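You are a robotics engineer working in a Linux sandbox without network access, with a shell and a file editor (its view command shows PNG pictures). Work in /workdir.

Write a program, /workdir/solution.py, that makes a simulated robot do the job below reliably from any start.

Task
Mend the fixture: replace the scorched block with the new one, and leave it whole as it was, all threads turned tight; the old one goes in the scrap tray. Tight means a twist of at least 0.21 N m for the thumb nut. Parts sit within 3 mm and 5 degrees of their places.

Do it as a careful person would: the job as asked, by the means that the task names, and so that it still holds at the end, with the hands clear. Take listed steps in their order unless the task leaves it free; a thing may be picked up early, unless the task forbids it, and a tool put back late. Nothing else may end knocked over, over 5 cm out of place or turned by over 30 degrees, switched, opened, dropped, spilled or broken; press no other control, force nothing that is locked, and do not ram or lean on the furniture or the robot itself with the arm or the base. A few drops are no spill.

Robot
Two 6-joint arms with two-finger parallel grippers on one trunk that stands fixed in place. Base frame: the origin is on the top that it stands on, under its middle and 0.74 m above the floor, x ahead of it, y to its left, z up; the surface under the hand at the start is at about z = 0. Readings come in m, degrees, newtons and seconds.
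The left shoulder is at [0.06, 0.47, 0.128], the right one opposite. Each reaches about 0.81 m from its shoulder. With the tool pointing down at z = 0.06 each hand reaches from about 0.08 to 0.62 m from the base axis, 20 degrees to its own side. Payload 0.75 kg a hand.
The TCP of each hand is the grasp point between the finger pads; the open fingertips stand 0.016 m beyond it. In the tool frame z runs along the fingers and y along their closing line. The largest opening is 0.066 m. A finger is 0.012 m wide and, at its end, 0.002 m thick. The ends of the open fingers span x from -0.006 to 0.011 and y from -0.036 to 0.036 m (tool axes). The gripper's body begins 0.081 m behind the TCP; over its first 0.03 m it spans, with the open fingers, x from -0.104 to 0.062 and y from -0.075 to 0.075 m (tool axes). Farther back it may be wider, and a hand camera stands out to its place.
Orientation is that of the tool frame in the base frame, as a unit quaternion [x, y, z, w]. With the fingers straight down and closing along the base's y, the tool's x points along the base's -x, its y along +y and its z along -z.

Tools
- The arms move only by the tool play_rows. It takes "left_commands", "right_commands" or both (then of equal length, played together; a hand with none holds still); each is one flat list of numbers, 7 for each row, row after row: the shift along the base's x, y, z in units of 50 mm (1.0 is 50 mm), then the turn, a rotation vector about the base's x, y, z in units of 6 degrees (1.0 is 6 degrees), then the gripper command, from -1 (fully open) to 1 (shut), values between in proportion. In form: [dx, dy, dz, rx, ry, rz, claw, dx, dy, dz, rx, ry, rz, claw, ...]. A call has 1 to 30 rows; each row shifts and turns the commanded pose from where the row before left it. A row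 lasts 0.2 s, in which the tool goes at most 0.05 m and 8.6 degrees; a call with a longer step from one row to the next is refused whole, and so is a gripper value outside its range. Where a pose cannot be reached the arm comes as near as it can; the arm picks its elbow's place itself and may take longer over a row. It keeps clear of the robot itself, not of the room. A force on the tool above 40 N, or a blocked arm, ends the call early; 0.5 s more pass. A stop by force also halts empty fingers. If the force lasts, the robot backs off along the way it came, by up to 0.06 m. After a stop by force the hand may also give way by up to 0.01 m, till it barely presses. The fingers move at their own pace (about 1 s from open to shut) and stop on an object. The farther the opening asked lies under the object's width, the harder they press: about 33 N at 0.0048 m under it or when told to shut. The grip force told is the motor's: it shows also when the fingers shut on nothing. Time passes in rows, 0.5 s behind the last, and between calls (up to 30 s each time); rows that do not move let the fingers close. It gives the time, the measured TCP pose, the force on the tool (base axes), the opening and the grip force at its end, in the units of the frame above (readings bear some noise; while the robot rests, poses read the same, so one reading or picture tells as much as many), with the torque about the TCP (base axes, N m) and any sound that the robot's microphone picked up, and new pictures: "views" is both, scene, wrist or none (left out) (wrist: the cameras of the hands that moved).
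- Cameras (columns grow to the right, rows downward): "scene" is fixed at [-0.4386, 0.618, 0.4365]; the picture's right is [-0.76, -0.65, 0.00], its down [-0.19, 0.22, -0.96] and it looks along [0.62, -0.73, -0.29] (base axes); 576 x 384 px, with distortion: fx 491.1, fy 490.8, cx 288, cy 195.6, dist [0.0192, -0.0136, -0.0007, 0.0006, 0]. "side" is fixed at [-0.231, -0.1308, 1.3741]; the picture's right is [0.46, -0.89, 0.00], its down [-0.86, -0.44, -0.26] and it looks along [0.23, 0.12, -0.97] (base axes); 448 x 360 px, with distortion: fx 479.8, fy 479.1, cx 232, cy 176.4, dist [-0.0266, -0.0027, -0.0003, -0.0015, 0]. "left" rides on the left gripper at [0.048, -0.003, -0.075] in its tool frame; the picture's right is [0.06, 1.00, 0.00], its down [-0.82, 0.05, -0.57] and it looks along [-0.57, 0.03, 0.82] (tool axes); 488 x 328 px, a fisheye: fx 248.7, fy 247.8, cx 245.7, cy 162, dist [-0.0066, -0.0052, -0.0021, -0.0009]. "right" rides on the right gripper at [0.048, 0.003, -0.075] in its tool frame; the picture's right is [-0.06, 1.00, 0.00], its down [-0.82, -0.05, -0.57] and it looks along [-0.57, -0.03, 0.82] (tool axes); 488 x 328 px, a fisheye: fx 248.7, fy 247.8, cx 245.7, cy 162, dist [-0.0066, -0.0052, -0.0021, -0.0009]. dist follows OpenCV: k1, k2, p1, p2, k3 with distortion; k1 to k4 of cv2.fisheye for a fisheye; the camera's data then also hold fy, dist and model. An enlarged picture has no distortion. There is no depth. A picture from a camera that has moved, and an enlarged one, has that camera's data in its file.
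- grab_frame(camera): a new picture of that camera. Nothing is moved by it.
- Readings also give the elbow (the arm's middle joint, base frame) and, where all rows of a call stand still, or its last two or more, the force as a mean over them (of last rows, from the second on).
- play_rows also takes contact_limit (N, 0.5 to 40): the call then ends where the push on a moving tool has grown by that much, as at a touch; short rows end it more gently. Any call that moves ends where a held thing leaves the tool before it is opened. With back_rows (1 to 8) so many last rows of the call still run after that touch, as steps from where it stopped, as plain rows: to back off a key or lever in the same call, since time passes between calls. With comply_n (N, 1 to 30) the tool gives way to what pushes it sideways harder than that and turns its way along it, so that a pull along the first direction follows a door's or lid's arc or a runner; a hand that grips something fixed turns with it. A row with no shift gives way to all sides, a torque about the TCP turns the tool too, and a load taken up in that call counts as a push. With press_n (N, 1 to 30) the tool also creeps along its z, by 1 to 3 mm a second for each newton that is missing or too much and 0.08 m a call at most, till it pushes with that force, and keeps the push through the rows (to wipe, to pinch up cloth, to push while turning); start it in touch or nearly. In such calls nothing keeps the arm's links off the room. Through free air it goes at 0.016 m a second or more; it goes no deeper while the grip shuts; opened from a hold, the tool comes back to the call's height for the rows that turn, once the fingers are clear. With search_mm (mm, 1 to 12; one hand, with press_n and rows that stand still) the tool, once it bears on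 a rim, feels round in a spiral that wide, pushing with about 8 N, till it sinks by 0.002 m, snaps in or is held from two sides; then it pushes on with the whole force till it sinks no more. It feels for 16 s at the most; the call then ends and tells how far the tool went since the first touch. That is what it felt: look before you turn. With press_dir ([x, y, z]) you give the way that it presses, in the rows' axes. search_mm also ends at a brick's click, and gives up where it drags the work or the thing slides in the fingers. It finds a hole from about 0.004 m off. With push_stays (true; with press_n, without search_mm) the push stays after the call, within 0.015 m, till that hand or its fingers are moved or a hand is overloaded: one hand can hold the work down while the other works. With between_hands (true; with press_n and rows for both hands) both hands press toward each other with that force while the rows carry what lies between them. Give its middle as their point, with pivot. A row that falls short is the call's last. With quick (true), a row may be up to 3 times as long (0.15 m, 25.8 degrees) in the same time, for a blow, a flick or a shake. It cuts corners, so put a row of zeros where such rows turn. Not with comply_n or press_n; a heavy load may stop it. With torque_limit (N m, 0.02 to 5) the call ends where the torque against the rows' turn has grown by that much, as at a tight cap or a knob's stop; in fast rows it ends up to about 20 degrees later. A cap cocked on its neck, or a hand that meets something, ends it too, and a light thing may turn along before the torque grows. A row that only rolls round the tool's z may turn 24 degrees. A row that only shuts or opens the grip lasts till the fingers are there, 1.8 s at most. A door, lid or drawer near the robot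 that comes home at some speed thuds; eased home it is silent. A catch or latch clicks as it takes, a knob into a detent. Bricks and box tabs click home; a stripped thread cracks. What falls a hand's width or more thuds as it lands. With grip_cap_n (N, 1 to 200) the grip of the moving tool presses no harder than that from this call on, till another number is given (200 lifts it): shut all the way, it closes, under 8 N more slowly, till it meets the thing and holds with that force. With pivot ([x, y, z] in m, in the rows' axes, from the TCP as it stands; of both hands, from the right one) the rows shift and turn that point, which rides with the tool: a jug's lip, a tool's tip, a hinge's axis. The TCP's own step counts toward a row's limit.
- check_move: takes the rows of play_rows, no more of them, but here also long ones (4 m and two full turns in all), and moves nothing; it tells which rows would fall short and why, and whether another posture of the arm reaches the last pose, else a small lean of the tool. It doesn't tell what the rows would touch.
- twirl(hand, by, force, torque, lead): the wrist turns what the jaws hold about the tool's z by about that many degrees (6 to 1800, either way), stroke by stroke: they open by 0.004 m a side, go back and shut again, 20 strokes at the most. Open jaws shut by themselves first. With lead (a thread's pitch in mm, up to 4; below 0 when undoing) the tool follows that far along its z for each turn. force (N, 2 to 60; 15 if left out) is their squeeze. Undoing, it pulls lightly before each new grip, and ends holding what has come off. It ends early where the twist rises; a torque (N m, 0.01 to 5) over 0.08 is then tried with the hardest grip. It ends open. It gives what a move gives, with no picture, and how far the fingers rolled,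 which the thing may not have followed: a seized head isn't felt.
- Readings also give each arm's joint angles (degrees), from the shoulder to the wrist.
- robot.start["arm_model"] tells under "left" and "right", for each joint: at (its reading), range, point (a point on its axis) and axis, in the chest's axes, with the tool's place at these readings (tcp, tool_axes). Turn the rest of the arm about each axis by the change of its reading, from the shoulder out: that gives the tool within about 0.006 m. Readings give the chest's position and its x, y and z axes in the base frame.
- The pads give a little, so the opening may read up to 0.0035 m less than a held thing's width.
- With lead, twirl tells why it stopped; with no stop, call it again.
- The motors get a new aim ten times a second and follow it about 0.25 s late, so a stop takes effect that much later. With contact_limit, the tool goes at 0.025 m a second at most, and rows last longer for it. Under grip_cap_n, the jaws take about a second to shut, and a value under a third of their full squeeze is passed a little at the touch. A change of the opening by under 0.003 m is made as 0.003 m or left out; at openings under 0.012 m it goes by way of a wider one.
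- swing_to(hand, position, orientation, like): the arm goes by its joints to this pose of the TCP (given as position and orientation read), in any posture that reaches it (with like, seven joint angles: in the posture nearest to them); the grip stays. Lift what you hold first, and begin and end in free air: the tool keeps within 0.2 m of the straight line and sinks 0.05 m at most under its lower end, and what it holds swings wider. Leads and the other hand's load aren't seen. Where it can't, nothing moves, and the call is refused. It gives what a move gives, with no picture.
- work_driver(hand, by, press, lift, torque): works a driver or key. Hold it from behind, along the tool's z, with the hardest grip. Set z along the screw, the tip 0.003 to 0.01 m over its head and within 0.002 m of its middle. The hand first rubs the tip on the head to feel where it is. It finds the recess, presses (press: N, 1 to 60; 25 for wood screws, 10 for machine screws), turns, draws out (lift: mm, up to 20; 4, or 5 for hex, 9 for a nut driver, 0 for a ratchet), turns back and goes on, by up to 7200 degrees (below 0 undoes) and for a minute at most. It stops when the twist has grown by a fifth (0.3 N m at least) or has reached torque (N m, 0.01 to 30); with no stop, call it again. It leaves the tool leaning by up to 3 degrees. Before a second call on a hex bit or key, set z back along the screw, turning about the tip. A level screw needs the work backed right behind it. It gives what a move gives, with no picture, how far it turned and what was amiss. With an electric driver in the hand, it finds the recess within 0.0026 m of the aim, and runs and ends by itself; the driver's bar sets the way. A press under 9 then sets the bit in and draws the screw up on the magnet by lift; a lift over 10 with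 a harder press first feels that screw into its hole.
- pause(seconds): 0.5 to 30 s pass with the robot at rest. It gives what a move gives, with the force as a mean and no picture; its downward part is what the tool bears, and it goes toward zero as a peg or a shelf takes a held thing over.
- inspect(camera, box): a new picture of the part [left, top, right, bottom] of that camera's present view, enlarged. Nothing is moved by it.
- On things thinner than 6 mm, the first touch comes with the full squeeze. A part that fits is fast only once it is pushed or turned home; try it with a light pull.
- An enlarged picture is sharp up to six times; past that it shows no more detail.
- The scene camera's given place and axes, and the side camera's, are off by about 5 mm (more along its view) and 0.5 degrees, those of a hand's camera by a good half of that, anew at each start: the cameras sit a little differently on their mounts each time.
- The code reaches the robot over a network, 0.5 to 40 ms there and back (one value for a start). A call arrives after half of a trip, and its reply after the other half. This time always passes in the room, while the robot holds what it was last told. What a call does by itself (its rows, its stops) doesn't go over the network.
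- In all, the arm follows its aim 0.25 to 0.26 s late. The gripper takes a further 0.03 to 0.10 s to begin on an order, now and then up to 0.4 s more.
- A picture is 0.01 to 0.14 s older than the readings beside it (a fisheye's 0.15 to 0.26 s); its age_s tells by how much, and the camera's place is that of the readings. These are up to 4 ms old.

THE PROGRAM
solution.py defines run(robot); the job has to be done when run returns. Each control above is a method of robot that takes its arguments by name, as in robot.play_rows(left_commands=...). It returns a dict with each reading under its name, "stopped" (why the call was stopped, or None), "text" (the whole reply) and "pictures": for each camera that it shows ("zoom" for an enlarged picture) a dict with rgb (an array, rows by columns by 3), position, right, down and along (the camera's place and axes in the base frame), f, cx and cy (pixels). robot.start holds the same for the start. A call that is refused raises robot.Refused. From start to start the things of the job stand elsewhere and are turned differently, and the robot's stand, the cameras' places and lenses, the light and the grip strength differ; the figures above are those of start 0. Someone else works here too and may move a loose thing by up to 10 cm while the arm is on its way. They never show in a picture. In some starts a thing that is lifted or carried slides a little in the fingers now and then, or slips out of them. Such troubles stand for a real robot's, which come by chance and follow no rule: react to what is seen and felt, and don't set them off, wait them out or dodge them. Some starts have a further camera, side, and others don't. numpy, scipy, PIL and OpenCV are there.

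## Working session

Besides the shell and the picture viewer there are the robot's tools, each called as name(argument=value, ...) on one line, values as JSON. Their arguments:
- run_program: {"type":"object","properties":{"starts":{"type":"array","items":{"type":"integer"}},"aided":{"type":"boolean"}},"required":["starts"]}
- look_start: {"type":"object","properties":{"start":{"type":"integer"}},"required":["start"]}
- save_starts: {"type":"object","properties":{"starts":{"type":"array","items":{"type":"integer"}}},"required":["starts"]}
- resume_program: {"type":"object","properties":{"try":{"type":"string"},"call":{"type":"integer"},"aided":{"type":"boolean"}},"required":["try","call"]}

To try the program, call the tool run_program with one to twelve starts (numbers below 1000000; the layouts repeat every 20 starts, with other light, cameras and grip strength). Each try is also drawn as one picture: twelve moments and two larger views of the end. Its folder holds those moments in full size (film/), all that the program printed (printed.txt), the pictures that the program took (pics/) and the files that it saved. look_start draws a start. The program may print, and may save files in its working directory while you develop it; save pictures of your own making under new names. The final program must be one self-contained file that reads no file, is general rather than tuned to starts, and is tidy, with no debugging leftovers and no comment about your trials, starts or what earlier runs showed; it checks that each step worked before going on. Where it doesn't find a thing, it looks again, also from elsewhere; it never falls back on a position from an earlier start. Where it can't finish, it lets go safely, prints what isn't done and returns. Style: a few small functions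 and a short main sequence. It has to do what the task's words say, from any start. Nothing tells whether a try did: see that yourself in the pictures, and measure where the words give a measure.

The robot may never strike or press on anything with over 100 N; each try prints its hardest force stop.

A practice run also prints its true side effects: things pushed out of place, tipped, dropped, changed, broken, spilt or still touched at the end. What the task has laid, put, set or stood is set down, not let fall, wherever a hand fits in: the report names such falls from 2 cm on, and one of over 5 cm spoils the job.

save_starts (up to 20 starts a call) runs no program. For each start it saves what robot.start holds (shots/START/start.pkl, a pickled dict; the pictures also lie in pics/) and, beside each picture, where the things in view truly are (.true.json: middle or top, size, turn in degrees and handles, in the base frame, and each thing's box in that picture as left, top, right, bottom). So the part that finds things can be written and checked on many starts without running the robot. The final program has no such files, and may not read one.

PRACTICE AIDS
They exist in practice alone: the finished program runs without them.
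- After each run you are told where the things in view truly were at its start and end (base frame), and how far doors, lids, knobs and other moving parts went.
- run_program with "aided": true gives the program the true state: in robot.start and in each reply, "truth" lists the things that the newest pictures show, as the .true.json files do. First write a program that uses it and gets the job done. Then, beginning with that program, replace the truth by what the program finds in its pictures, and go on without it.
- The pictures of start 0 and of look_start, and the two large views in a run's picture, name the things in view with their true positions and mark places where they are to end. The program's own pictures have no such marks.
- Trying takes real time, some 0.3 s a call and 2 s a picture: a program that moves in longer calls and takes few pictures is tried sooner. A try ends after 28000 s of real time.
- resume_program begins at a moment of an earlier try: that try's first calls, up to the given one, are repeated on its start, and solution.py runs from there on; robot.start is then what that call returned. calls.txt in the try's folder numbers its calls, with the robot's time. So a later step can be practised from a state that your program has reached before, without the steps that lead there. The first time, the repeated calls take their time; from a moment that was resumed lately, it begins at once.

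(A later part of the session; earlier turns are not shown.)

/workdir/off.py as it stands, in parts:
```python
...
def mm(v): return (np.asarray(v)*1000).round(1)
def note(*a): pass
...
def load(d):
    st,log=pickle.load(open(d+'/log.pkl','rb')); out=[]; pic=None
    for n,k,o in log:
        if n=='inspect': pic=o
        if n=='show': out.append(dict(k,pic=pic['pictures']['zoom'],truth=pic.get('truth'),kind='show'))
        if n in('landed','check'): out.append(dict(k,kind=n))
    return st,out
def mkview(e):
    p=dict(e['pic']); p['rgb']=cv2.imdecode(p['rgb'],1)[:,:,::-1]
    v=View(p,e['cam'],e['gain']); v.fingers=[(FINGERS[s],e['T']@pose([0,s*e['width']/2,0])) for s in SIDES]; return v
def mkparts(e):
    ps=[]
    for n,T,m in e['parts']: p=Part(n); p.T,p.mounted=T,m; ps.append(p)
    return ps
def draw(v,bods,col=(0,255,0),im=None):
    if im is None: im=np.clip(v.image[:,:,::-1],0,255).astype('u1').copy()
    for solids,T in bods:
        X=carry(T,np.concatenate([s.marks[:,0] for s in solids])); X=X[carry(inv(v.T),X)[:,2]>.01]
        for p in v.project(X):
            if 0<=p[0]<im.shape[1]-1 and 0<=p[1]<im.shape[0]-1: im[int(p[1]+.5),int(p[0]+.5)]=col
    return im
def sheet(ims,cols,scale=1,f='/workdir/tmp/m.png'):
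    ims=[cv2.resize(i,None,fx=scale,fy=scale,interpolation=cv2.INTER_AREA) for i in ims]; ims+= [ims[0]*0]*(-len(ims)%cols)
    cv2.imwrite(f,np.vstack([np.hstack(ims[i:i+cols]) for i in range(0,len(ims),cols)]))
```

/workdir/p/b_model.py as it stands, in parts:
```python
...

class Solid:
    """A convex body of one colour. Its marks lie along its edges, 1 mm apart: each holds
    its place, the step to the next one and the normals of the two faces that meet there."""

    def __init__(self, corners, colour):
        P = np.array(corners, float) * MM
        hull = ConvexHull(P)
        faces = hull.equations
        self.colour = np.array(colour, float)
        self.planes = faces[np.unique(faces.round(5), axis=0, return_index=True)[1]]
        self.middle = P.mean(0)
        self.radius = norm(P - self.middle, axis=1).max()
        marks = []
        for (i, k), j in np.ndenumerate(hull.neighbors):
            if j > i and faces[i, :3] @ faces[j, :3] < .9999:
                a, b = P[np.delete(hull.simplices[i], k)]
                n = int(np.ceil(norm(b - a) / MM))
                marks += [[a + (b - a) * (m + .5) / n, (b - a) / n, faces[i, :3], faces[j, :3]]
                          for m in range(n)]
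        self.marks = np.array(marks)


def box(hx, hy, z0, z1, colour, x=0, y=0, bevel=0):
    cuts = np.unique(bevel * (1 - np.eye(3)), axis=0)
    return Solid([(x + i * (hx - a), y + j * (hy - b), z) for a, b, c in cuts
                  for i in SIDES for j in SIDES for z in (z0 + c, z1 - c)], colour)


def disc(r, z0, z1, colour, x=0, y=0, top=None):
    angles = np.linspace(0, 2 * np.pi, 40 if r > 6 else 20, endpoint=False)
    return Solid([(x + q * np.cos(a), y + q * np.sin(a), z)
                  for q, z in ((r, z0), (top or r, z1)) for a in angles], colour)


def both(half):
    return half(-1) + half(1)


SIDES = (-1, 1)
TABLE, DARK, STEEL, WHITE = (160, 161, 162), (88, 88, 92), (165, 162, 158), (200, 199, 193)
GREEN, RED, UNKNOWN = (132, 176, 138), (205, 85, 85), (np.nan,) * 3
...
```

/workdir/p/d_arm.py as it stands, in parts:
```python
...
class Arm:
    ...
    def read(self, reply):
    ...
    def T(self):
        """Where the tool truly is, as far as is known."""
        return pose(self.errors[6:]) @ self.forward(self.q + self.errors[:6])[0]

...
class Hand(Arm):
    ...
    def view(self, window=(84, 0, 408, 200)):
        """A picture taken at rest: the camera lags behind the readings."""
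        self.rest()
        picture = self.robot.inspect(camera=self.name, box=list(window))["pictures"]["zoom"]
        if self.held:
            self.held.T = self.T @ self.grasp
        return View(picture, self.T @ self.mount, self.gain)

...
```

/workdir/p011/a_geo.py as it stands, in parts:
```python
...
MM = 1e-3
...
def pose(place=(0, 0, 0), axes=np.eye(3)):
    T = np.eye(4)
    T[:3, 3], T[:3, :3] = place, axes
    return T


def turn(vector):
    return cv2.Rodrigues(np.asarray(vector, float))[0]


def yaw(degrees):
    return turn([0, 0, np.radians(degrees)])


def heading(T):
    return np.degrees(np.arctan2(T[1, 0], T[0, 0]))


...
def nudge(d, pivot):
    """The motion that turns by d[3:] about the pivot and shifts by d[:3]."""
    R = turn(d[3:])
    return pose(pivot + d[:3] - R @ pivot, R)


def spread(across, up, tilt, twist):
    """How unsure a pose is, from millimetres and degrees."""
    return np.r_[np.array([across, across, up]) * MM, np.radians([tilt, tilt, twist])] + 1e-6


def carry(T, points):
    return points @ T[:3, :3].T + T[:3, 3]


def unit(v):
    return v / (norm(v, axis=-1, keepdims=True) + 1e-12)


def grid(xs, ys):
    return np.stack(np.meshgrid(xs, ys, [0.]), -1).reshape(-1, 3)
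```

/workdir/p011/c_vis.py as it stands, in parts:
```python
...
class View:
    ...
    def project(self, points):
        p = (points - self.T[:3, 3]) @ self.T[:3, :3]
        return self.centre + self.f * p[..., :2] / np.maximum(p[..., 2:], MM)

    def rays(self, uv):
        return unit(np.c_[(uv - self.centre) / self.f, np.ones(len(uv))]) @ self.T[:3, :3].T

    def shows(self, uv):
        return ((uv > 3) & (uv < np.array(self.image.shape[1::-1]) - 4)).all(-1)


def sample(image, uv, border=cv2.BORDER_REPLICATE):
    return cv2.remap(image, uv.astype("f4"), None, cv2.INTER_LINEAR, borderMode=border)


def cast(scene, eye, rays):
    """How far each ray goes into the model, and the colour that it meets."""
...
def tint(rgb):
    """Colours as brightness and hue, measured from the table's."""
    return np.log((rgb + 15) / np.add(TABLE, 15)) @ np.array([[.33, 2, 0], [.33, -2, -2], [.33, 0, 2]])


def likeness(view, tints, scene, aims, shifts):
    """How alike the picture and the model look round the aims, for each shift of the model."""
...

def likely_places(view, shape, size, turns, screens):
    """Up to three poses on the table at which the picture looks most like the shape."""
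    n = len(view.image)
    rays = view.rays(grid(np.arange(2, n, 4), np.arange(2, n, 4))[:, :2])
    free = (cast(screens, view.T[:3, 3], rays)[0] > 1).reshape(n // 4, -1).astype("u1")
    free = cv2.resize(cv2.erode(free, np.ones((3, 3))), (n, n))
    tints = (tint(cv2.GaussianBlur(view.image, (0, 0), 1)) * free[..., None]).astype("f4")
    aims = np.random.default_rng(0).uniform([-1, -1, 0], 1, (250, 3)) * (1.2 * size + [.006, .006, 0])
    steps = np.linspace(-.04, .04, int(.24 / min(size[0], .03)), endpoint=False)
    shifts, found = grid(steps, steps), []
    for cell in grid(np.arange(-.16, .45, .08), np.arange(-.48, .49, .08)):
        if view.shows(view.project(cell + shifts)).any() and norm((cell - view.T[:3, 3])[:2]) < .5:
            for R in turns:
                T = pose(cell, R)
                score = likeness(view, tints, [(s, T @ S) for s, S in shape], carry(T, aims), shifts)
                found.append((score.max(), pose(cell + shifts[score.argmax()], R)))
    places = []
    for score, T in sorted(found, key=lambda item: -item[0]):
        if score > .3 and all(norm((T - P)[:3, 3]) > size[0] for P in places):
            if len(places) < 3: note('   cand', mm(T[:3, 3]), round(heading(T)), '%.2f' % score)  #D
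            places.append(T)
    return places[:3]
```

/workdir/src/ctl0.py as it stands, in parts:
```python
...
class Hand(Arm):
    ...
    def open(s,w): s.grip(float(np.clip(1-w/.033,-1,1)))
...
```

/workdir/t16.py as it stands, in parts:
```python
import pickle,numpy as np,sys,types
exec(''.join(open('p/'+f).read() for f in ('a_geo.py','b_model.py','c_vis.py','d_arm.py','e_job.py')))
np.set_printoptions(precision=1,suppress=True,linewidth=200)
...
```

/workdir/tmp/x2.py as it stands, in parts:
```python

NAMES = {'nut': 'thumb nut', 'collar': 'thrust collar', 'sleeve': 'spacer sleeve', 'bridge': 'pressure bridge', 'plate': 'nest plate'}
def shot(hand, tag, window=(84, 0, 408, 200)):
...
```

View /workdir/tmp/m.png

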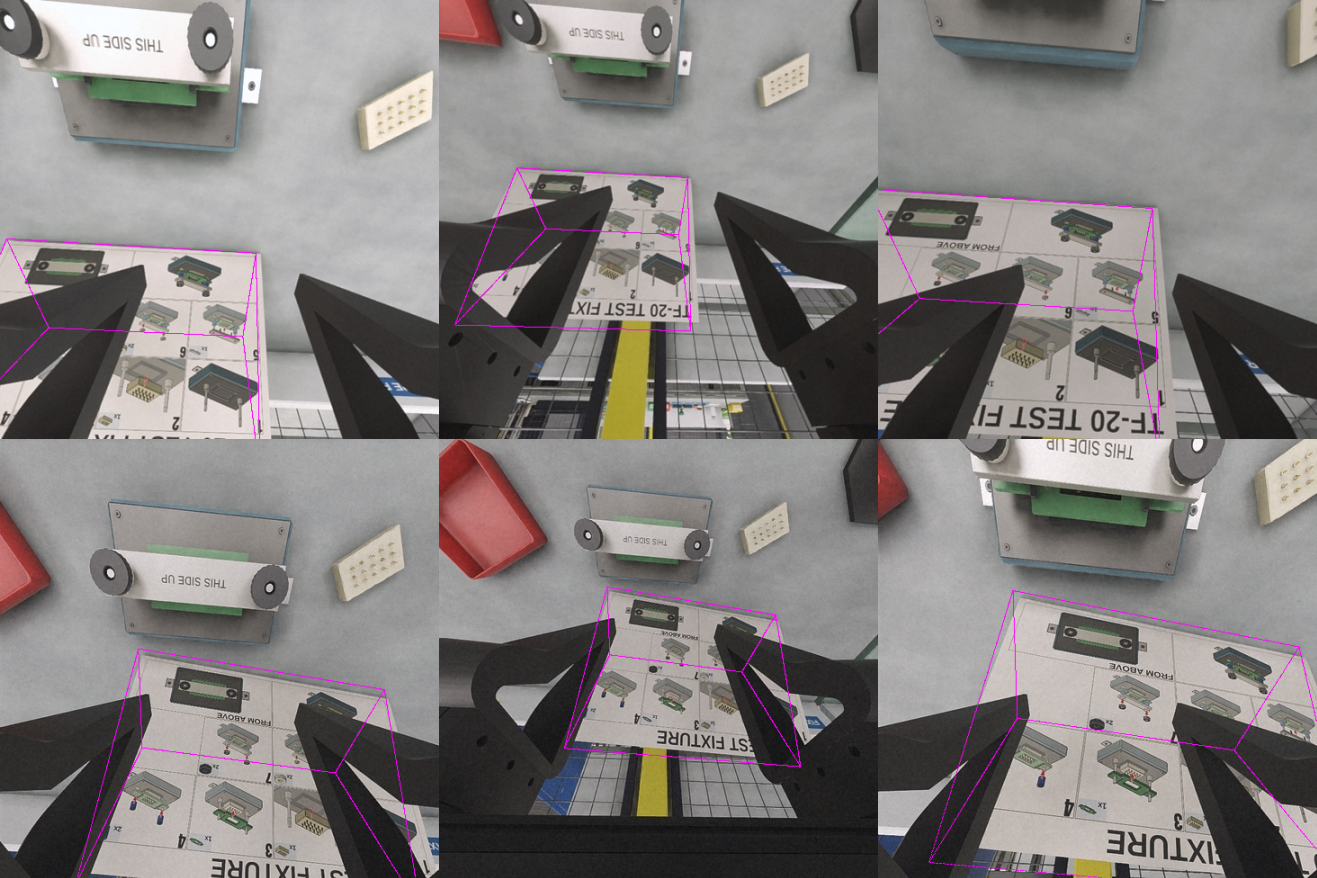

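```bash
cd /workdir; cat > t20.py <<'E'
from off import *
acc=[]
for d in sorted(glob.glob('runs/014*')):
    st,L=load(d)
    t=[t for e in L if e.get('truth') for t in e['truth'] if t['name']=='leaflet'][0]; T=pose([*t['centre'][:2],0],yaw(t['yaw']+90))
    for e in [e for e in L if e.get('tag','').startswith('leaf')]:
        fx=[t for t in st['truth'] if t['name']=='nest plate'][0]['centre']
        W=e['parts'][0][1]@pose([-fx[0],-fx[1],0])
        v=mkview(e); f,y=np.mgrid[1.05:-.05:360j,230:-230:460j]
        P=carry(W@T,np.stack([-96.5+193*f,y,265*f],-1).reshape(-1,3)*MM); uv=v.project(P)
        im=sample(v.image,uv.reshape(360,460,2)); ok=v.shows(uv)&(cast(v.fingers,v.T[:3,3],v.rays(uv))[0]>1)
        im[~ok.reshape(360,460)]=np.nan; acc.append(im)
a=np.nan_to_num(np.nanmedian(acc,0)); print(a[250:260,200:220].mean((0,1)))
a=a[:,:,::-1].astype('u1').copy()
for y in range(-200,201,50): cv2.putText(a,str(y),(220-y,10),0,.3,(0,0,255))
for f in range(0,11): cv2.putText(a,'-%d'%(f*10),(0,int((1.05-f/10)/1.1*360)+3),0,.3,(0,0,255))
ims=[cv2.copyMakeBorder(a,0,128,0,28,0)]
mast=Solid([(x+21*np.cos(a),21*np.sin(a),z) for x,z in((0,70),(-250,570)) for a in np.arange(0,6.28,.53)],DARK)
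rob=[disc(47,0,40,WHITE),disc(36,40,85,DARK),mast]+both(lambda s:[disc(95,0,25,DARK,60,s*470),disc(55,25,170,DARK,60,s*470),box(80,45,0,35,DARK,-60,s*470)])
st,L=load('runs/014_start300'); E=[e for e in L if e.get('tag')=='lookout']
for e in (E[0],E[3],E[5]):
    W=e['parts'][0][1]@pose([-.17,-.01,0]); ims.append(draw(mkview(e),[(rob,W)]))
sheet(ims,4,.8)
E
python3 t20.py 2>&1 | tail -3
```

```text
[194.47 187.27 183.17]
```

View /workdir/tmp/m.png

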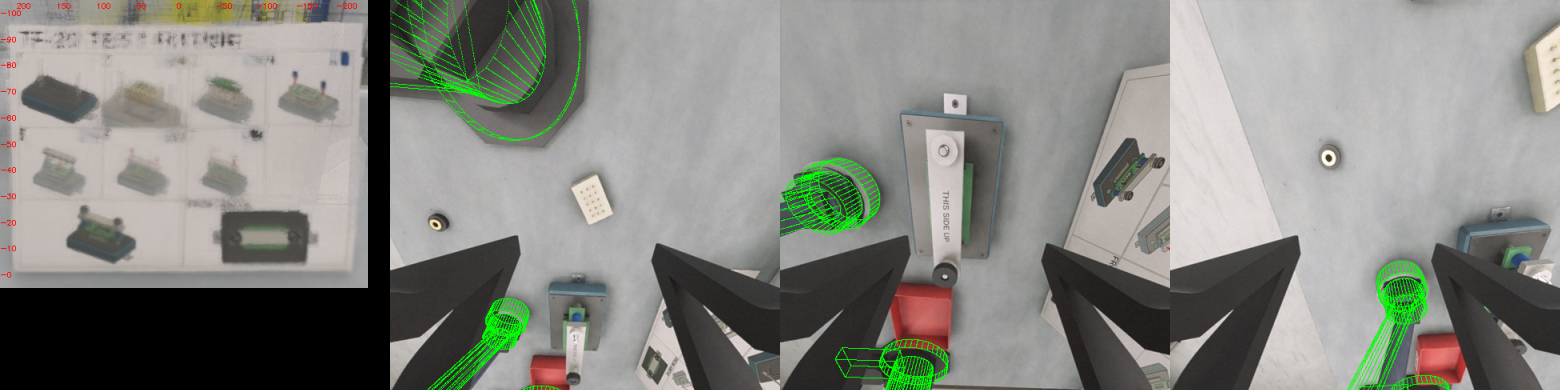

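```bash
cd /workdir; cat > ed.py <<'E'
def sub(f,a,b):
    f='/workdir/p/'+f; s=open(f).read(); assert s.count(a)==1,(f,s.count(a),a); open(f,'w').write(s.replace(a,b))
def between(f,a,b,new):
    f='/workdir/p/'+f; s=open(f).read(); i=s.index(a); j=s.index(b,i) if b else len(s); open(f,'w').write(s[:i]+new+s[j:])
E
cat > t21.py <<'E'
from off import *
ims=[]
for d in sorted(glob.glob('runs/014*')):
    st,L=load(d)
    for i,e in enumerate(L):
        if e['kind']=='landed' and e['t'] and i+1<len(L) and L[i+1].get('tag')=='close':
            t=e['t']
            if (t['tilt']>20 and 'sleeve' not in t['name'] and 'collar' not in t['name'] and not ('bridge' in t['name'] and t['tilt']>170 and d[-1] not in '05')) or ('block' in t['name'] and d[-1] in '0'):
                v=mkview(L[i+1]); c=np.array(t['centre']); uv=v.project(c); w=v.f*(max(t['size'])*.6+.008)/norm(c-v.T[:3,3])
                im=cv2.getRectSubPix(np.clip(v.image[:,:,::-1],0,255).astype('u1'),(int(2*w),int(2*w)),tuple(map(float,uv)))
                im=cv2.resize(im,(150,150),interpolation=cv2.INTER_CUBIC); cv2.putText(im,d[-3:]+' %d'%t['tilt'],(0,10),0,.35,(0,255,255)); ims.append((t['name'],t['tilt'],len(ims),im))
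sheet([i[3] for i in sorted(ims)],9)
E
python3 t21.py
```

```text
(no output)
```

View /workdir/tmp/m.png

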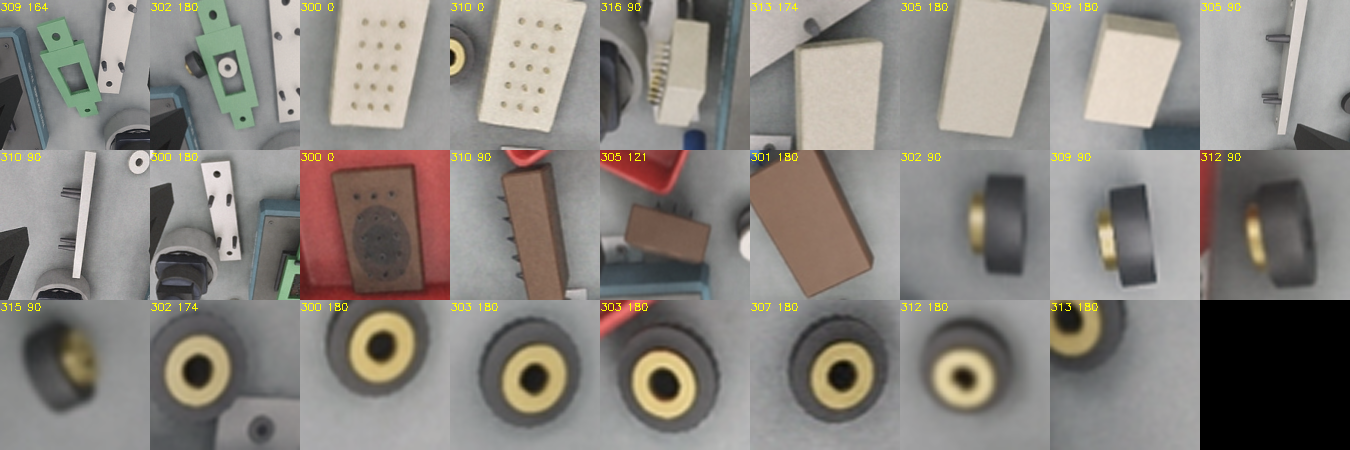

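```bash
cd /workdir; python3 - <<'E'
from ed import *
between('b_model.py','class Solid:','',r'''class Solid:
    """A convex body of one colour. Its marks lie along its edges, 1 mm apart: each holds its
    place, the step to the next one and, unless it looks blurred, the normals of the two faces."""

    def __init__(self, corners, colour, blurred=False):
        P = np.array(corners, float) * MM
        hull = ConvexHull(P)
        faces = hull.equations
        self.colour = np.array(colour, float)
        self.planes = faces[np.unique(faces.round(5), axis=0, return_index=True)[1]]
        self.middle = P.mean(0)
        self.radius = norm(P - self.middle, axis=1).max()
        marks = []
        for (i, k), j in np.ndenumerate(hull.neighbors):
            if j > i and faces[i, :3] @ faces[j, :3] < .9999:
                a, b = P[np.delete(hull.simplices[i], k)]
                n = int(np.ceil(norm(b - a) / MM))
                marks += [[a + (b - a) * (m + .5) / n, (b - a) / n, *faces[[i, j], :3] * (not blurred)]
                          for m in range(n)]
        self.marks = np.array(marks)


def box(hx, hy, z0, z1, colour, x=0, y=0, bevel=0, blurred=False):
    cuts = np.unique(bevel * (1 - np.eye(3)), axis=0)
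    return Solid([(x + i * (hx - a), y + j * (hy - b), z) for a, b, c in cuts
                  for i in SIDES for j in SIDES for z in (z0 + c, z1 - c)], colour, blurred)


def disc(r, z0, z1, colour, x=0, y=0, top=None, lean=0):
    angles = np.linspace(0, 2 * np.pi, 40 if 6 < r < 20 else 20, endpoint=False)
    return Solid([(middle + q * np.cos(a), y + q * np.sin(a), z)
                  for middle, q, z in ((x, r, z0), (x + lean, top or r, z1)) for a in angles], colour)


def printed(y0, y1, z0, z1, colour, proud=1):
    """A patch on the leaflet's sloping face."""
    return Solid([(.728 * z - 96.5 - x, y, z) for x in (0, proud) for y in (y0, y1) for z in (z0, z1)], colour)


def both(half):
    return half(-1) + half(1)


SIDES = (-1, 1)
TABLE, DARK, STEEL, WHITE = (160, 161, 162), (88, 88, 92), (165, 162, 158), (200, 199, 193)
GREEN, RED, GREY, UNKNOWN = (132, 176, 138), (205, 85, 85), (145, 145, 140), (np.nan,) * 3
POST, POST_TOP, RIM = 68, 139.7, 52.5
SHAPES = {
    "fixture": [box(64.8, 99.8, 0, 42, (110, 138, 148), bevel=4.9),
                box(60.7, 95.7, 42, 45, (120, 118, 115))] + both(lambda s: [
                    box(14.7, 12, 0, 3, (175, 170, 168), y=s * 109.5),
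                    disc(4.3, 3, 5, DARK, y=s * 111.9),
                    box(29, 1.85, 45, RIM, DARK, y=s * 39.15),
                    box(1.85, 41, 45, RIM, DARK, x=s * 27.15),
                    disc(8.9, 45, 67, STEEL, y=s * POST),
                    disc(4, 67, 118, UNKNOWN, y=s * POST),
                    disc(4, 118, 138, STEEL, y=s * POST),
                    disc(4, 138, POST_TOP, STEEL, y=s * POST, top=3)]),
    "scorched block": [box(22.8, 34.8, 0, 21.8, (110, 80, 65)), box(11, 23, 22, 31, (90, 72, 65), blurred=True)],
    "new block": [box(22.8, 34.8, 0, 21.8, (215, 208, 178)), box(11, 23, 22, 31, (190, 178, 140), blurred=True)],
    "plate": both(lambda s: [box(6.8, 52.1, 0, 8, GREEN, x=s * 21.2),
                             box(16, 28.5, 0, 8, GREEN, y=s * 55.5),
                             box(20, 2.7, 8, 12, DARK, y=s * 49.4),
                             disc(5, -.02, 8.02, (65, 95, 70), y=s * POST)]),
    "sleeve": [disc(9.95, 0, 30, (60, 95, 165)), disc(5.2, -.02, 30.02, (30, 42, 76))],
    "bridge": [box(18, 84, 24, 36, WHITE)] + both(lambda s: [
        disc(2.5, 0, 24, DARK, 11, s * 37, top=4),
        disc(2.5, 0, 24, DARK, -11, s * 37, top=4),
        disc(5, 23.98, 36.02, (110, 110, 108), y=s * POST)]),
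    "collar": [disc(12.5, 0, 9, (205, 200, 193)), disc(4.5, -.02, 9.02, (100, 98, 92))],
    "nut": [disc(15.5, 5, 17, (74, 75, 77)), disc(9.3, 0, 5, (205, 178, 110)),
            disc(5.2, 16, 17.02, (45, 45, 45)), disc(3.8, -.02, 1, (45, 45, 45))],
    "tray": [box(62, 85, 0, 4, RED)] + both(lambda s: [box(1.5, 85, 0, 45, RED, x=s * 61),
                                                       box(62.5, 1.5, 0, 45, RED, y=s * 83.5)]),
    "leaflet": [Solid([(x, y, z) for y in (-215, 215) for x, z in ((-102, 0), (102, 0), (102, 275))], UNKNOWN)],
    "robot": [disc(48, 0, 40, UNKNOWN), disc(38, 40, 85, UNKNOWN), disc(24, 70, 470, UNKNOWN, lean=-200)]
    + both(lambda s: [disc(105, 0, 25, UNKNOWN, 60, s * 470), disc(58, 25, 170, UNKNOWN, 60, s * 470),
                      box(80, 45, 0, 35, UNKNOWN, -60, s * 470)]),
}
LEAFLET_FACE = [printed(-210, 210, 3, 255, (205, 198, 194), .5), printed(-154, -46, 12, 65, DARK),
                printed(64, 145, 15, 53, DARK), printed(109, 202, 156, 201, DARK),
                printed(-70, 205, 230, 245, GREY)] + [
    printed(y - 30, y + 30, z - 18, z + 18, GREY)
    for y, z in ((52, 170), (-51, 177), (-155, 172), (156, 98), (53, 98), (-51, 98))]
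# The fingers as the camera sees them; then the room that a finger and the hand behind it need.
FINGERS = {s: [
    Solid([(x, s * y, 16) for x in (-2.3, 7.7) for y in (0, 1.5)]
          + [(x, s * y, -44) for x in (-24.8, 19.3) for y in (6.2, 28.3)], (55, 55, 55)),
    Solid([(x, s * y, z) for x, inner, z in ((27, 9, -25), (10, 17, -16), (30, 5, -70), (-40, 5, -70))
           for y in (inner, 60)] + [(-26, s * 6, -44), (-26, s * 60, -30)], UNKNOWN)] for s in SIDES}
JAWS = {s: [Solid([(x, s * y, 16) for x in (-3, 8) for y in (0, 2)]
                  + [(x, s * y, -81) for x in (-39, 30) for y in (0, 45)], UNKNOWN)] for s in SIDES}
PALM = [box(83, 75, -111, -81, UNKNOWN, x=-21), box(60, 50, -260, -111, UNKNOWN)]
# The width between the fingers, the TCP's height over the part's foot, and the height of
# that foot when the part first meets the posts or the rim of the pocket.
HANDLING = {"scorched block": (46, 26, RIM), "new block": (46, 26, RIM), "plate": (56, 17, POST_TOP),
            "sleeve": (20, 21, POST_TOP), "bridge": (36, 30, POST_TOP - 24),
            "collar": (25, 17.5, POST_TOP), "nut": (31, 18.5, POST_TOP)}
# The fixture's parts from the bottom up, with the y and z of their seats.
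STACK = [("scorched block", 0, 45), ("plate", 0, 67), ("sleeve", -POST, 75), ("sleeve", POST, 75),
         ("bridge", 0, 81), ("collar", POST, 117), ("collar", -POST, 117),
         ("nut", -POST, 126), ("nut", POST, 126)]
# The length of a nut's way on its thread, the wrist's sweep to either side, and the way per stroke.
THREAD, SWEEP, LEAD = 8 * MM, 155, 1.25 * MM * 310 / 360
TIGHT = .36  # N m as read: the 0.21 asked for, the wrist's own friction and a margin


class Part:
    """A thing of the job: T is where it is believed to be, seat where it belongs."""

    def __init__(self, name, seat=None, mounted=False):
        self.name, self.seat, self.mounted = name, seat, mounted
        self.T = seat if mounted else None
        self.solids = SHAPES[name]
        self.points = cloud([(self.solids, np.eye(4))])
        self.size = np.abs(self.points).max(0)
        self.middle = self.solids[0].middle * [0, 0, 1]
        self.round = name in ("sleeve", "collar", "nut")
        self.reversible = name in ("sleeve", "collar")
        self.width, self.hold, self.entry = np.array(HANDLING.get(name, (0, 0, 0))) * MM

    def posed(self, middle, axes):
        """The part's pose when its middle is at that place."""
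        return pose(middle - axes @ self.middle, axes)

    def foot(self, T):
        """The height of the part's lowest point."""
        return carry(T, self.points)[:, 2].min()


def bodies(parts):
    return [(part.solids, part.T) for part in parts if part.T is not None]


def cloud(scene):
    return np.vstack([carry(T, solid.marks[::4, 0]) for solids, T in scene for solid in solids])


def clearance(these, those, enough=.03):
    """About how much room is left between two sets of bodies; less than 0 where they overlap."""
    for points, scene in ((cloud(these), those), (cloud(those), these)):
        for solids, T in scene:
            inner = carry(inv(T), points)
            for solid in solids:
                near = inner[norm(inner - solid.middle, axis=1) < solid.radius + max(enough, 0)]
                enough = (near @ solid.planes[:, :3].T + solid.planes[:, 3]).max(1).min(initial=enough)
    return enough

''')
sub('a_geo.py','def heading(T):','''def pitch(degrees):
    return turn([np.radians(degrees), 0, 0])


def heading(T):''')
between('c_vis.py','def likely_places(','',r'''def novelty(view, scene):
    """The tints of the picture, as far as the scene does not account for them."""
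    n, near = len(view.image), np.ones((3, 3))
    rays = view.rays(grid(np.arange(2, n, 4), np.arange(2, n, 4))[:, :2])
    model = tint(cast(scene, view.T[:3, 3], rays)[1]).reshape(n // 4, -1, 3)
    low, high = (s * cv2.resize(cv2.dilate(np.nan_to_num(s * model, nan=9), near), (n, n)) for s in SIDES)
    tints = tint(cv2.GaussianBlur(view.image, (0, 0), 1))
    return (tints - np.clip(tints, low, high)).astype("f4")


def likely_places(view, shape, size, turns, scene):
    """Up to three poses on the table at which the picture looks most like the shape."""
    tints = novelty(view, scene)
    aims = np.random.default_rng(0).uniform([-1, -1, 0], 1, (250, 3)) * (1.2 * size + [.006, .006, 0])
    steps = np.linspace(-.04, .04, int(.24 / min(size[0], .03)), endpoint=False)
    shifts, found = grid(steps, steps), []
    for cell in grid(np.arange(-.14, .6, .08), np.arange(-.48, .49, .08)):
        if view.shows(view.project(cell + shifts)).any() and norm((cell - view.T[:3, 3])[:2]) < .5:
            for R in turns:
                T = pose(cell, R)
                score = likeness(view, tints, [(s, T @ S) for s, S in shape], carry(T, aims), shifts)
                found.append((score.max(), pose(cell + shifts[score.argmax()], R)))
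    places = []
    view.scores = []  #D
    for score, T in sorted(found, key=lambda item: -item[0]):
        if score > .2 and all(norm((T - P)[:3, 3]) > size[1] for P in places):
            if len(places) < 3: note('   cand', mm(T[:3, 3]), round(heading(T)), '%.2f' % score); view.scores.append(score)  #D
            places.append(T)
    return places[:3]


class Patch:
    """What a view shows round a place, and how far the known scene is from explaining it."""

    def __init__(self, view, scene, middle, radius):
        steps = np.linspace(-radius, radius, 48)
        uv = view.project(middle + grid(steps, steps) @ view.T[:3, :3].T)
        uv = uv[view.shows(uv)]
        self.eye, self.rays = view.T[:3, 3], view.rays(uv)
        self.depth, colour = cast(scene, self.eye, self.rays)
        self.tints = tint(cv2.GaussianBlur(view.image, (0, 0), .7)[tuple(uv.round().astype(int).T[::-1])])
        self.tints -= np.nanmedian(np.vstack([self.tints - tint(colour), [0, 0, 0]]), 0)
        self.unexplained = self.misfit(self.tints, colour)

    @staticmethod
    def misfit(tints, colour):
        return np.log1p((((tints - tint(colour)) / [.2, .15, .15]) ** 2).sum(1))

    def gains(self, solids, T):
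        """By how much these solids explain better each spot that they cover."""
        depth, colour = cast([(solids, T)], self.eye, self.rays)
        k = depth < self.depth
        return np.nan_to_num(self.unexplained[k] - self.misfit(self.tints[k], colour[k]))


def explain(patches, part, middle, lie, rounds):
    """Search at random for the pose of the part that best explains the patches, beginning
    round that middle, in that lie and at any heading. Gives the pose and its gain."""
    def tried(T):
        return sum(patch.gains(part.solids, T).sum() for patch in patches), T
    rng = np.random.default_rng(0)
    gain, T = max((tried(part.posed(rng.normal(middle, .005), yaw(a) @ lie)) for a in range(0, 360, 6)), key=first)
    for scale in np.geomspace(1, .15, rounds):
        step = rng.normal(0, spread(9, 9, 12, 15)) * scale * (rng.random(6) < .5)
        gain, T = max((gain, T), tried(nudge(step, carry(T, part.middle)) @ T), key=first)
    return gain, T

''')
sub('a_geo.py','def grid(xs, ys):','''def first(items):
    return items[0]


def grid(xs, ys):''')
E
cat > t22.py <<'E'
# stage 1: candidates in lookout views
from off import *
from multiprocessing import Pool
def cases(d):
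    st,L=load(d); out=[]
    t=[t for e in L if e.get('truth') for t in e['truth'] if t['name']=='leaflet'][0]
    fx=[t for t in st['truth'] if t['name']=='nest plate'][0]['centre']
    W=[e for e in L if e.get('parts')][0]['parts'][0][1]@pose([-fx[0],-fx[1],0]); leaf=W@pose([*t['centre'][:2],0],yaw(t['yaw']+90))
    for e in L:
        if e['kind']=='check' and e['name']=='dropped': out.append(dict(look=[],close=[],part=e['part'],W=W,leaf=leaf,d=d[-3:]))
        elif e.get('tag')=='lookout': out[-1]['look'].append(e)
        elif e.get('tag')=='close': out[-1]['close'].append(e)
        elif e['kind']=='landed': out[-1]['t']=e['t']
    return [c for c in out if c.get('t')]
def world(c,e):
    ps=mkparts(e); a,b=Part('leaflet'),Part('robot'); a.T,b.T=c['leaf'],np.eye(4); return ps+[a,b]
def job(d):
    R=[]
    for c in cases(d):
        true=carry(c['W'],np.array(c['t']['centre'])); s=''; c['cands']=[]
        for e in c['look'][:6]:
            ps=world(c,e); part=ps[c['part']]; v=mkview(e); scene=v.fingers+bodies(p for p in ps if p is not part)
            turns=[yaw(a) for a in ([0] if part.round else range(-90,90,15))]
            for T,sc in zip(likely_places(v,[(part.solids,np.eye(4))],part.size,turns,scene),v.scores):
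                eye=v.T[:3,3]; ray=unit(carry(T,part.middle)-eye); off=norm(np.cross(true-eye,ray))
                c['cands'].append((e['n'],T,sc,off<.012+part.size[1]*.4))
        R.append((c['d'],c['part'],part.name,c['t']['tilt'],c['t']['foot_top_z'][0],c['cands']))
    return R
if __name__=='__main__':
    with Pool(2) as p: R=sum(p.map(job,sorted(glob.glob('runs/014*'))),[])
    pickle.dump(R,open('tmp/cands.pkl','wb'))
    for name in sorted({r[2] for r in R}):
        print(name,' '.join('%d/%d'%(100*max([x[2] for x in r[5] if x[3]],default=0),100*max([x[2] for x in r[5] if not x[3]],default=0)) for r in R if r[2]==name))
E
export OMP_NUM_THREADS=1 OPENBLAS_NUM_THREADS=1; time python3 t22.py
```

```text
bridge 39/56 49/55 0/55 45/56 50/59 41/51 47/55 0/50 50/53 53/59 57/51 50/56
collar 72/42 75/44 80/32 0/72 69/33 77/47 72/41 78/35 46/40 37/55 73/52 63/51 37/37 80/57 81/33 80/38 71/35 66/44 0/77 80/36 56/47 80/51 50/49 75/42
new block 61/32 43/27 58/29 44/28 44/39 46/29 34/34 43/33 31/31
nut 57/57 83/55 62/56 70/71 45/45 71/50 54/62 44/65 82/54 80/63 50/56 80/61 85/49 61/60 81/68 83/61 53/44 68/48 59/57 55/58 72/63 74/59 71/55 76/62
plate 60/29 71/25 54/27 48/29 44/25 46/28 58/36 71/27 49/34 79/25
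scorched block 0/38 53/42 0/43 63/43 55/44 73/43 52/40 0/43 45/44 0/41
sleeve 76/31 76/31 73/29 56/72 56/40 73/52 74/29 80/33 62/26 72/62 68/30 77/72 72/38 78/46 74/27 48/75 80/24 63/29 75/31 61/36 82/31 76/29 74/24 78/81
real	7m22.977s
user	12m48.140s
sys	0m24.546s
```

```bash
cd /workdir; cat > t23.py <<'E'
from t22 import *
R=pickle.load(open('tmp/cands.pkl','rb')); ims=[]
for d,names in (('302',('bridge','nut')),('310',('bridge','nut','scorched block')),('313',('nut','bridge'))):
    C=cases('runs/014_start'+d)
    for name in names:
        r=[r for r in R if r[0]==d and r[2]==name][0]; c=[c for c in C if c['part']==r[1]][0]
        n,T,sc,_=max((x for x in r[5] if not x[3]),key=lambda x:x[2]); e=[e for e in c['look'] if e['n']==n][0]
        ps=world(c,e); part=ps[c['part']]; v=mkview(e); scene=v.fingers+bodies(p for p in ps if p is not part)
        ims+=[draw(v,[(part.solids,T)]),np.clip(128+200*(novelty(v,scene)@np.array([[1,1,1],[0,-1,1],[1,-1,0]])),0,255).astype('u1')]
sheet(ims[:12],6,.5)
E
python3 t23.py
```

```text
(no output)
```

View /workdir/tmp/m.png

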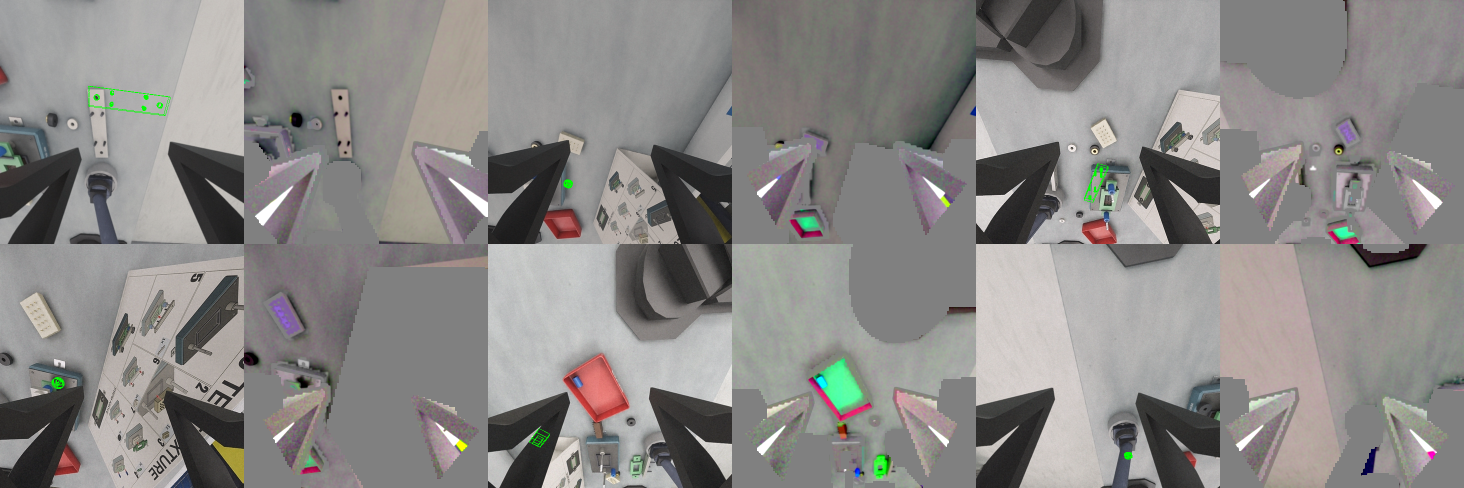

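```bash
cd /workdir; cat > t24.py <<'E'
from t22 import *
for d in sorted(glob.glob('runs/014*')):
    st,L=load(d); c=cases(d)[0]; k=[e for e in L if e['kind']=='check'][-1]
    print(d[-3:],mm(carry(c['W'],np.array([.22,0,0]))-[.22,0,0]),round(heading(c['W']),1),*[(np.degrees(h['errors'][:6]).round(1),mm(h['errors'][6:])) for h in k['hands']])
E
python3 t24.py | sed 's/array//g; s/  */ /g'
```

```text
300 [-2.4 5. 0. ] -0.4 (([ 0.7, -0.3, -0. , -0.8, -1.6, -1.7]), ([-3.9, 6.2, -1. ])) (([ 0.1, -0.5, 0.4, -1. , 1.7, -0.5]), ([3.2, 5.4, 0.4]))
301 [ 6.1 -1.6 0. ] 0.1 (([-0.6, -0.4, -0.1, 2.4, -1.2, -0.9]), ([ 2. , 1.9, -0.8])) (([-1.2, -0. , -0.4, 4.2, -0.6, 1.5]), ([ 3.4, -6.7, -1.2]))
302 [-9.1 1.7 0. ] 0.6 (([ 1.4, 0.6, -0.2, -6. , 0.2, 0.2]), ([-11.2, -3.4, -0.3])) (([ 1.2, -0.3, -0.3, -1. , 2. , 4.5]), ([ 2.3, 1.4, -1.3]))
303 [2.6 0.9 0. ] 0.1 (([ 0. , -0. , 0.2, 0.1, -1.9, 1.4]), ([-2.7, 2. , -0.4])) (([-0.4, -0.2, -0.2, 1.4, -0.8, 4.9]), ([ 0.5, -0.5, -1.1]))
305 [4.4 3.5 0. ] -0.2 (([-0.3, -0.6, 0.2, 1.7, -3.2, 1.6]), ([-2.6, 5.7, -0.5])) (([-0.7, -0.3, 0.4, 1.4, -0.6, -0.2]), ([3.1, 2. , 1.3]))
307 [2.9 0.9 0. ] -0.4 (([-0.6, -0.1, 0. , 3.3, -0.5, -1. ]), ([ 5.3, 7.2, -0.3])) (([-0.8, -0.6, -0.2, 2.1, -0.1, 2.7]), ([ 0.9, -0.4, -0.6]))
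309 [1.8 4.7 0. ] -0.4 (([-0.7, -0. , -0.2, 3. , -1.4, 0.3]), ([-1.1, 10.1, -0.2])) (([-0.7, -0.6, 0.3, 1.7, 1.6, 1.6]), ([ 6.9, 4.9, -0.9]))
310 [-3.2 5.4 0. ] -0.9 (([ 0.7, 0.2, 0.2, 0.1, -0.6, 6.6]), ([0.9, 8.6, 0.4])) (([-0.4, 1.3, -0.5, -4. , 1.6, 3. ]), ([-11.1, 9.5, 0.9]))
312 [-2.4 3.5 0. ] 0.0 (([ 0.6, 0.1, 0.4, -1.8, -1.3, 1.6]), ([-4.9, 3.1, 0.7])) (([-0.2, 0. , 0. , 0.9, 1.5, -0.7]), ([5. , 0.3, 0.5]))
313 [ 11.7 -18.6 0. ] 1.4 (([-1.6, -0.3, 0.3, 1.5, 0. , -2.3]), ([ 3.8, -19.5, -0.3])) (([-1.9, -1.1, 0.4, 10.6, -2.3, -1.6]), ([ 16.5, -32.7, 0.4]))
315 [-1.3 -5. 0. ] 0.7 (([-0.2, -0. , 0.2, -1.4, 0.6, 0.4]), ([-2.9, -6.3, 1.2])) (([ 0.5, -0.3, 0.2, 0.8, -1.9, -2. ]), ([-0.1, -8.1, -0.8]))
316 [0.5 0. 0. ] -0.5 (([ 0. , -0.1, 0.3, 1.4, -0.8, 0.4]), ([2.4, 3.7, 0.2])) (([ 0.1, -0.4, 0.5, -2.2, -1.6, -1.5]), ([-7.2, 3.5, -0.7]))
```

```bash
cd /workdir; grep -h -m1 "measure new block" runs/014*/out.txt | cut -c30-75 | tr '\n' ';'; echo; python3 - <<'E'
from ed import *
between('c_vis.py','def novelty(','def likely_places(',r'''def misfit(difference):
    return np.log1p(((difference / [.15, .15, .15]) ** 2).sum(-1))


def novelty(view, scene):
    """The tints of the picture, and what is left of them when the scene is taken away."""
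    n, near = len(view.image), np.ones((3, 3))
    rays = view.rays(grid(np.arange(2, n, 4), np.arange(2, n, 4))[:, :2])
    model = tint(cast(scene, view.T[:3, 3], rays)[1])
    model[cast(view.fingers, view.T[:3, 3], rays)[0] < 1] = np.nan
    low, high = (s * cv2.resize(cv2.dilate(np.nan_to_num(s * model, nan=9).reshape(n // 4, -1, 3), near), (n, n))
                 for s in SIDES)
    tints = tint(cv2.GaussianBlur(view.image, (0, 0), 1))
    bare = ((np.abs(low) + np.abs(high)).sum(2) < .01) & (misfit(tints) < 2)
    tints -= cv2.blur(tints * bare[..., None], (120, 120)) / (cv2.blur(1. * bare, (120, 120))[..., None] + .02)
    return tints, tints - np.clip(tints, low, high)


def likely_spots(view, scene, part):
    """Up to three spots that have the part's colour and size, where the scene has not; with their scores."""
    tints, rest = novelty(view, scene)
    evidence = misfit(rest) - np.min([misfit(tints - tint(k * part.solids[0].colour)) for k in (.9, 1.1)], 0)
    xs, ys = np.arange(-.18, .6, 2 * MM), np.arange(-.55, .55, 2 * MM)
    places = (grid(xs, ys) + part.middle).reshape(len(ys), -1, 3)
    plan = sample(np.clip(evidence, 0, 1.5).astype("f4"), view.project(places), cv2.BORDER_CONSTANT)
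    steps = np.arange(-50, 51) * 2 * MM
    score = np.zeros_like(plan)
    for a in range(0, 180, 15):
        out = (np.abs(grid(steps, steps) @ yaw(a)) - part.size)[:, :2].max(1).reshape(101, -1)
        inner, border = out < 0, np.abs(out - .012) < .004
        score = np.maximum(score, cv2.filter2D(plan, -1, inner / inner.sum() - border / border.sum()))
    score *= norm((places - view.T[:3, 3])[..., :2], axis=2) < .4
    spots = []
    for _ in range(3):
        k = np.unravel_index(score.argmax(), score.shape)
        spots.append((score[k], places[k]))
        score *= norm(places - places[k], axis=2) > 1.5 * part.size[1]
    return spots


''')
sub('c_vis.py','tints = novelty(view, scene)\n','tints = novelty(view, scene)[1].astype("f4")\n')
s=open('t22.py').read()
s=s.replace("for T,sc in zip(likely_places(v,[(part.solids,np.eye(4))],part.size,turns,scene),v.scores):","for sc,P in likely_spots(v,scene,part):\n                T=part.posed(P,np.eye(3))")
open('t22.py','w').write(s)
E
cat > t25.py <<'E'
# mean colours of the solids' upward faces and sides
from off import *
import collections
A=collections.defaultdict(list)
for d in sorted(glob.glob('runs/011*')):
    st,L=load(d); B=collections.defaultdict(list)
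    for e in [e for e in L if e['kind']=='show' and e['parts']][::4]:
        v=mkview(e); ps=[p for p in mkparts(e) if p.T is not None]; uv=grid(np.arange(2,488,6),np.arange(2,488,6))[:,:2]; rays=v.rays(uv); eye=v.T[:3,3]
        D,C=cast(v.fingers+bodies(ps),eye,rays); seen=v.image[uv[:,1].astype(int),uv[:,0].astype(int)]
        for p in ps:
            for j in ((0,1) if p.name=='fixture' else (0,)):
                c=p.solids[j].colour
                for f in (1,.72):
                    k=np.abs(C-c*f).max(1)<1
                    if k.sum()>6: B[p.name,j,f,p.mounted].append(np.median(seen[k],0))
    for k in B: A[k].append(np.median(B[k],0))
for k in sorted(A): print(k,np.median(A[k],0).round(),tint(np.array(A[k])).std(0),'model',(SHAPES[k[0]][k[1]].colour*k[2]).round())
E
export OMP_NUM_THREADS=1 OPENBLAS_NUM_THREADS=1; python3 t25.py | sed 's/  */ /g'
```

```text
 0.94 moved [ 1.9 -0.8  0.9] [ 0.4  0.1 -0.1] ; 0.91 moved [ 0.2 -1.9  0.5] [ 0.4 -0.5  0.3] ; 0.96 moved [ 0.8 -0.1  0.2] [-0.2 -0.1 -0.2] ; 0.97 moved [ 1.5 -1.   0.5] [ 0.  -0.5 -0.5] ; 0.93 moved [ 1.5 -1.4  1.3] [ 0.5 -0.6  0. ] ; 0.92 moved [-0.5 -0.1  0.5] [ 0.4 -0.  -0.1] ; 0.85 moved [ 0.2 -0.6  1. ] [0.3 0.1 0.4] at ; 0.94 moved [ 0.3 -0.9  1.2] [0.4 0.2 1.1] at ; 0.94 moved [13.9 -2.1  1.2] [-0.7  0.2 -5.1] ; 0.94 moved [ 3.4 -2.5  1.5] [0.3 0.3 0.1] at ; 0.95 moved [0.1 0.5 0.2] [0.5 0.2 0.2] at [27;
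('bridge', 0, 0.72, False) [108. 109. 104.] [0.1 0.03 0.03] model [144. 143. 139.]
('bridge', 0, 0.72, True) [134. 131. 127.] [0.04 0.03 0.02] model [144. 143. 139.]
('bridge', 0, 1, False) [185. 179. 175.] [0.07 0.01 0.01] model [200. 199. 193.]
('bridge', 0, 1, True) [202. 197. 194.] [0.05 0.01 0.02] model [200. 199. 193.]
('collar', 0, 0.72, False) [159. 155. 149.] [0.08 0.01 0.02] model [148. 144. 139.]
('collar', 0, 0.72, True) [163. 158. 153.] [0.05 0.01 0.02] model [148. 144. 139.]
('collar', 0, 1, False) [208. 198. 194.] [0.07 0.02 0.03] model [205. 200. 193.]
('collar', 0, 1, True) [216. 208. 204.] [0.05 0.03 0.03] model [205. 200. 193.]
('fixture', 0, 0.72, True) [ 98. 111. 116.] [0.04 0.05 0.02] model [ 79. 99. 107.]
('fixture', 1, 0.72, True) [78. 78. 76.] [0.19 0.07 0.03] model [86. 85. 83.]
('fixture', 1, 1, True) [122. 119. 116.] [0.04 0.02 0.02] model [120. 118. 115.]
('new block', 0, 0.72, False) [152. 145. 124.] [0.12 0.02 0.05] model [155. 150. 128.]
('new block', 0, 0.72, np.True_) [92. 87. 71.] [0.07 0.02 0.01] model [155. 150. 128.]
('new block', 0, 1, False) [205. 197. 185.] [0.06 0.01 0.02] model [215. 208. 178.]
('new block', 0, 1, np.True_) [138. 138. 113.] [0.26 0.04 0.14] model [215. 208. 178.]
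('nut', 0, 0.72, False) [52. 52. 53.] [0.06 0.03 0.04] model [53. 54. 55.]
('nut', 0, 0.72, True) [64. 64. 64.] [0.08 0.04 0.04] model [53. 54. 55.]
('nut', 0, 1, False) [100. 99. 101.] [0.06 0.02 0.02] model [74. 75. 77.]
('nut', 0, 1, True) [101. 97. 98.] [0.11 0.02 0.04] model [74. 75. 77.]
('plate', 0, 0.72, False) [ 95. 110. 93.] [0.09 0.1 0.1 ] model [ 95. 127. 99.]
('plate', 0, 0.72, True) [ 87. 113. 90.] [0.11 0.09 0.11] model [ 95. 127. 99.]
('plate', 0, 1, False) [126. 166. 130.] [0.07 0.06 0.06] model [132. 176. 138.]
('plate', 0, 1, True) [126. 155. 128.] [0.03 0.05 0.04] model [132. 176. 138.]
('scorched block', 0, 0.72, False) [74. 42. 37.] [0.21 0.21 0.04] model [79. 58. 47.]
('scorched block', 0, 0.72, True) [64. 50. 43.] [0.06 0.14 0.02] model [79. 58. 47.]
('scorched block', 0, 1, False) [119. 92. 87.] [0.07 0.09 0.03] model [110. 80. 65.]
('scorched block', 0, 1, True) [69. 64. 58.] [0.12 0.15 0.07] model [110. 80. 65.]
('sleeve', 0, 0.72, False) [ 62. 91. 139.] [0.08 0.07 0.07] model [ 43. 68. 119.]
('sleeve', 0, 0.72, True) [ 58. 94. 136.] [0.11 0.09 0.06] model [ 43. 68. 119.]
('sleeve', 0, 1, False) [ 75. 107. 163.] [0.17 0.07 0.15] model [ 60. 95. 165.]
('sleeve', 0, 1, True) [ 70. 97. 154.] [0.11 0.07 0.08] model [ 60. 95. 165.]
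('tray', 0, 0.72, False) [132. 54. 54.] [0.05 0.13 0.03] model [148. 61. 61.]
('tray', 0, 1, False) [175. 91. 91.] [0.09 0.12 0.03] model [205. 85. 85.]
```

```bash
cd /workdir; python3 - <<'E'
from ed import *
m='b_model.py'
sub(m,'(165, 162, 158), (200, 199, 193)','(165, 162, 158), (200, 196, 192)')
sub(m,'(132, 176, 138), (205, 85, 85)','(126, 166, 130), (180, 85, 85)')
sub(m,'(110, 138, 148)','(122, 144, 153)')
sub(m,'(110, 80, 65)','(122, 92, 80)'); sub(m,'(90, 72, 65)','(95, 80, 74)')
sub(m,'(215, 208, 178)','(212, 204, 180)'); sub(m,'(190, 178, 140)','(192, 181, 150)')
sub(m,'(60, 95, 165)','(72, 104, 165)'); sub(m,'(205, 200, 193)','(210, 202, 197)'); sub(m,'(74, 75, 77)','DARK')
E
export OMP_NUM_THREADS=1 OPENBLAS_NUM_THREADS=1; time python3 t22.py
```

```text
bridge 66/33 69/20 46/26 66/101 45/94 61/38 54/42 43/40 72/23 65/45 52/16 31/22
collar 100/102 78/125 61/76 72/80 71/70 64/42 99/102 84/90 117/106 51/92 77/37 95/52 128/55 59/29 63/79 75/66 80/39 80/51 0/112 61/69 129/30 47/96 74/92 48/91
new block 57/51 20/29 67/45 54/71 62/8 60/18 40/111 26/5 0/111
nut 100/90 144/85 103/71 143/99 100/103 125/86 101/66 104/98 146/91 141/114 100/106 143/100 146/88 101/83 142/88 143/77 99/76 128/85 89/104 112/116 111/91 138/79 136/71 143/107
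plate 83/18 83/10 84/11 80/22 69/7 97/28 85/13 87/12 74/55 90/33
scorched block 149/17 136/62 149/18 131/31 130/29 131/22 113/48 149/44 91/61 149/69
sleeve 145/0 131/30 142/26 139/129 145/40 149/139 140/31 139/22 149/58 145/143 146/32 143/140 141/57 141/127 145/14 144/134 137/35 149/38 142/31 145/55 135/17 135/25 144/52 132/129
real	1m37.643s
user	2m47.199s
sys	0m5.629s
```

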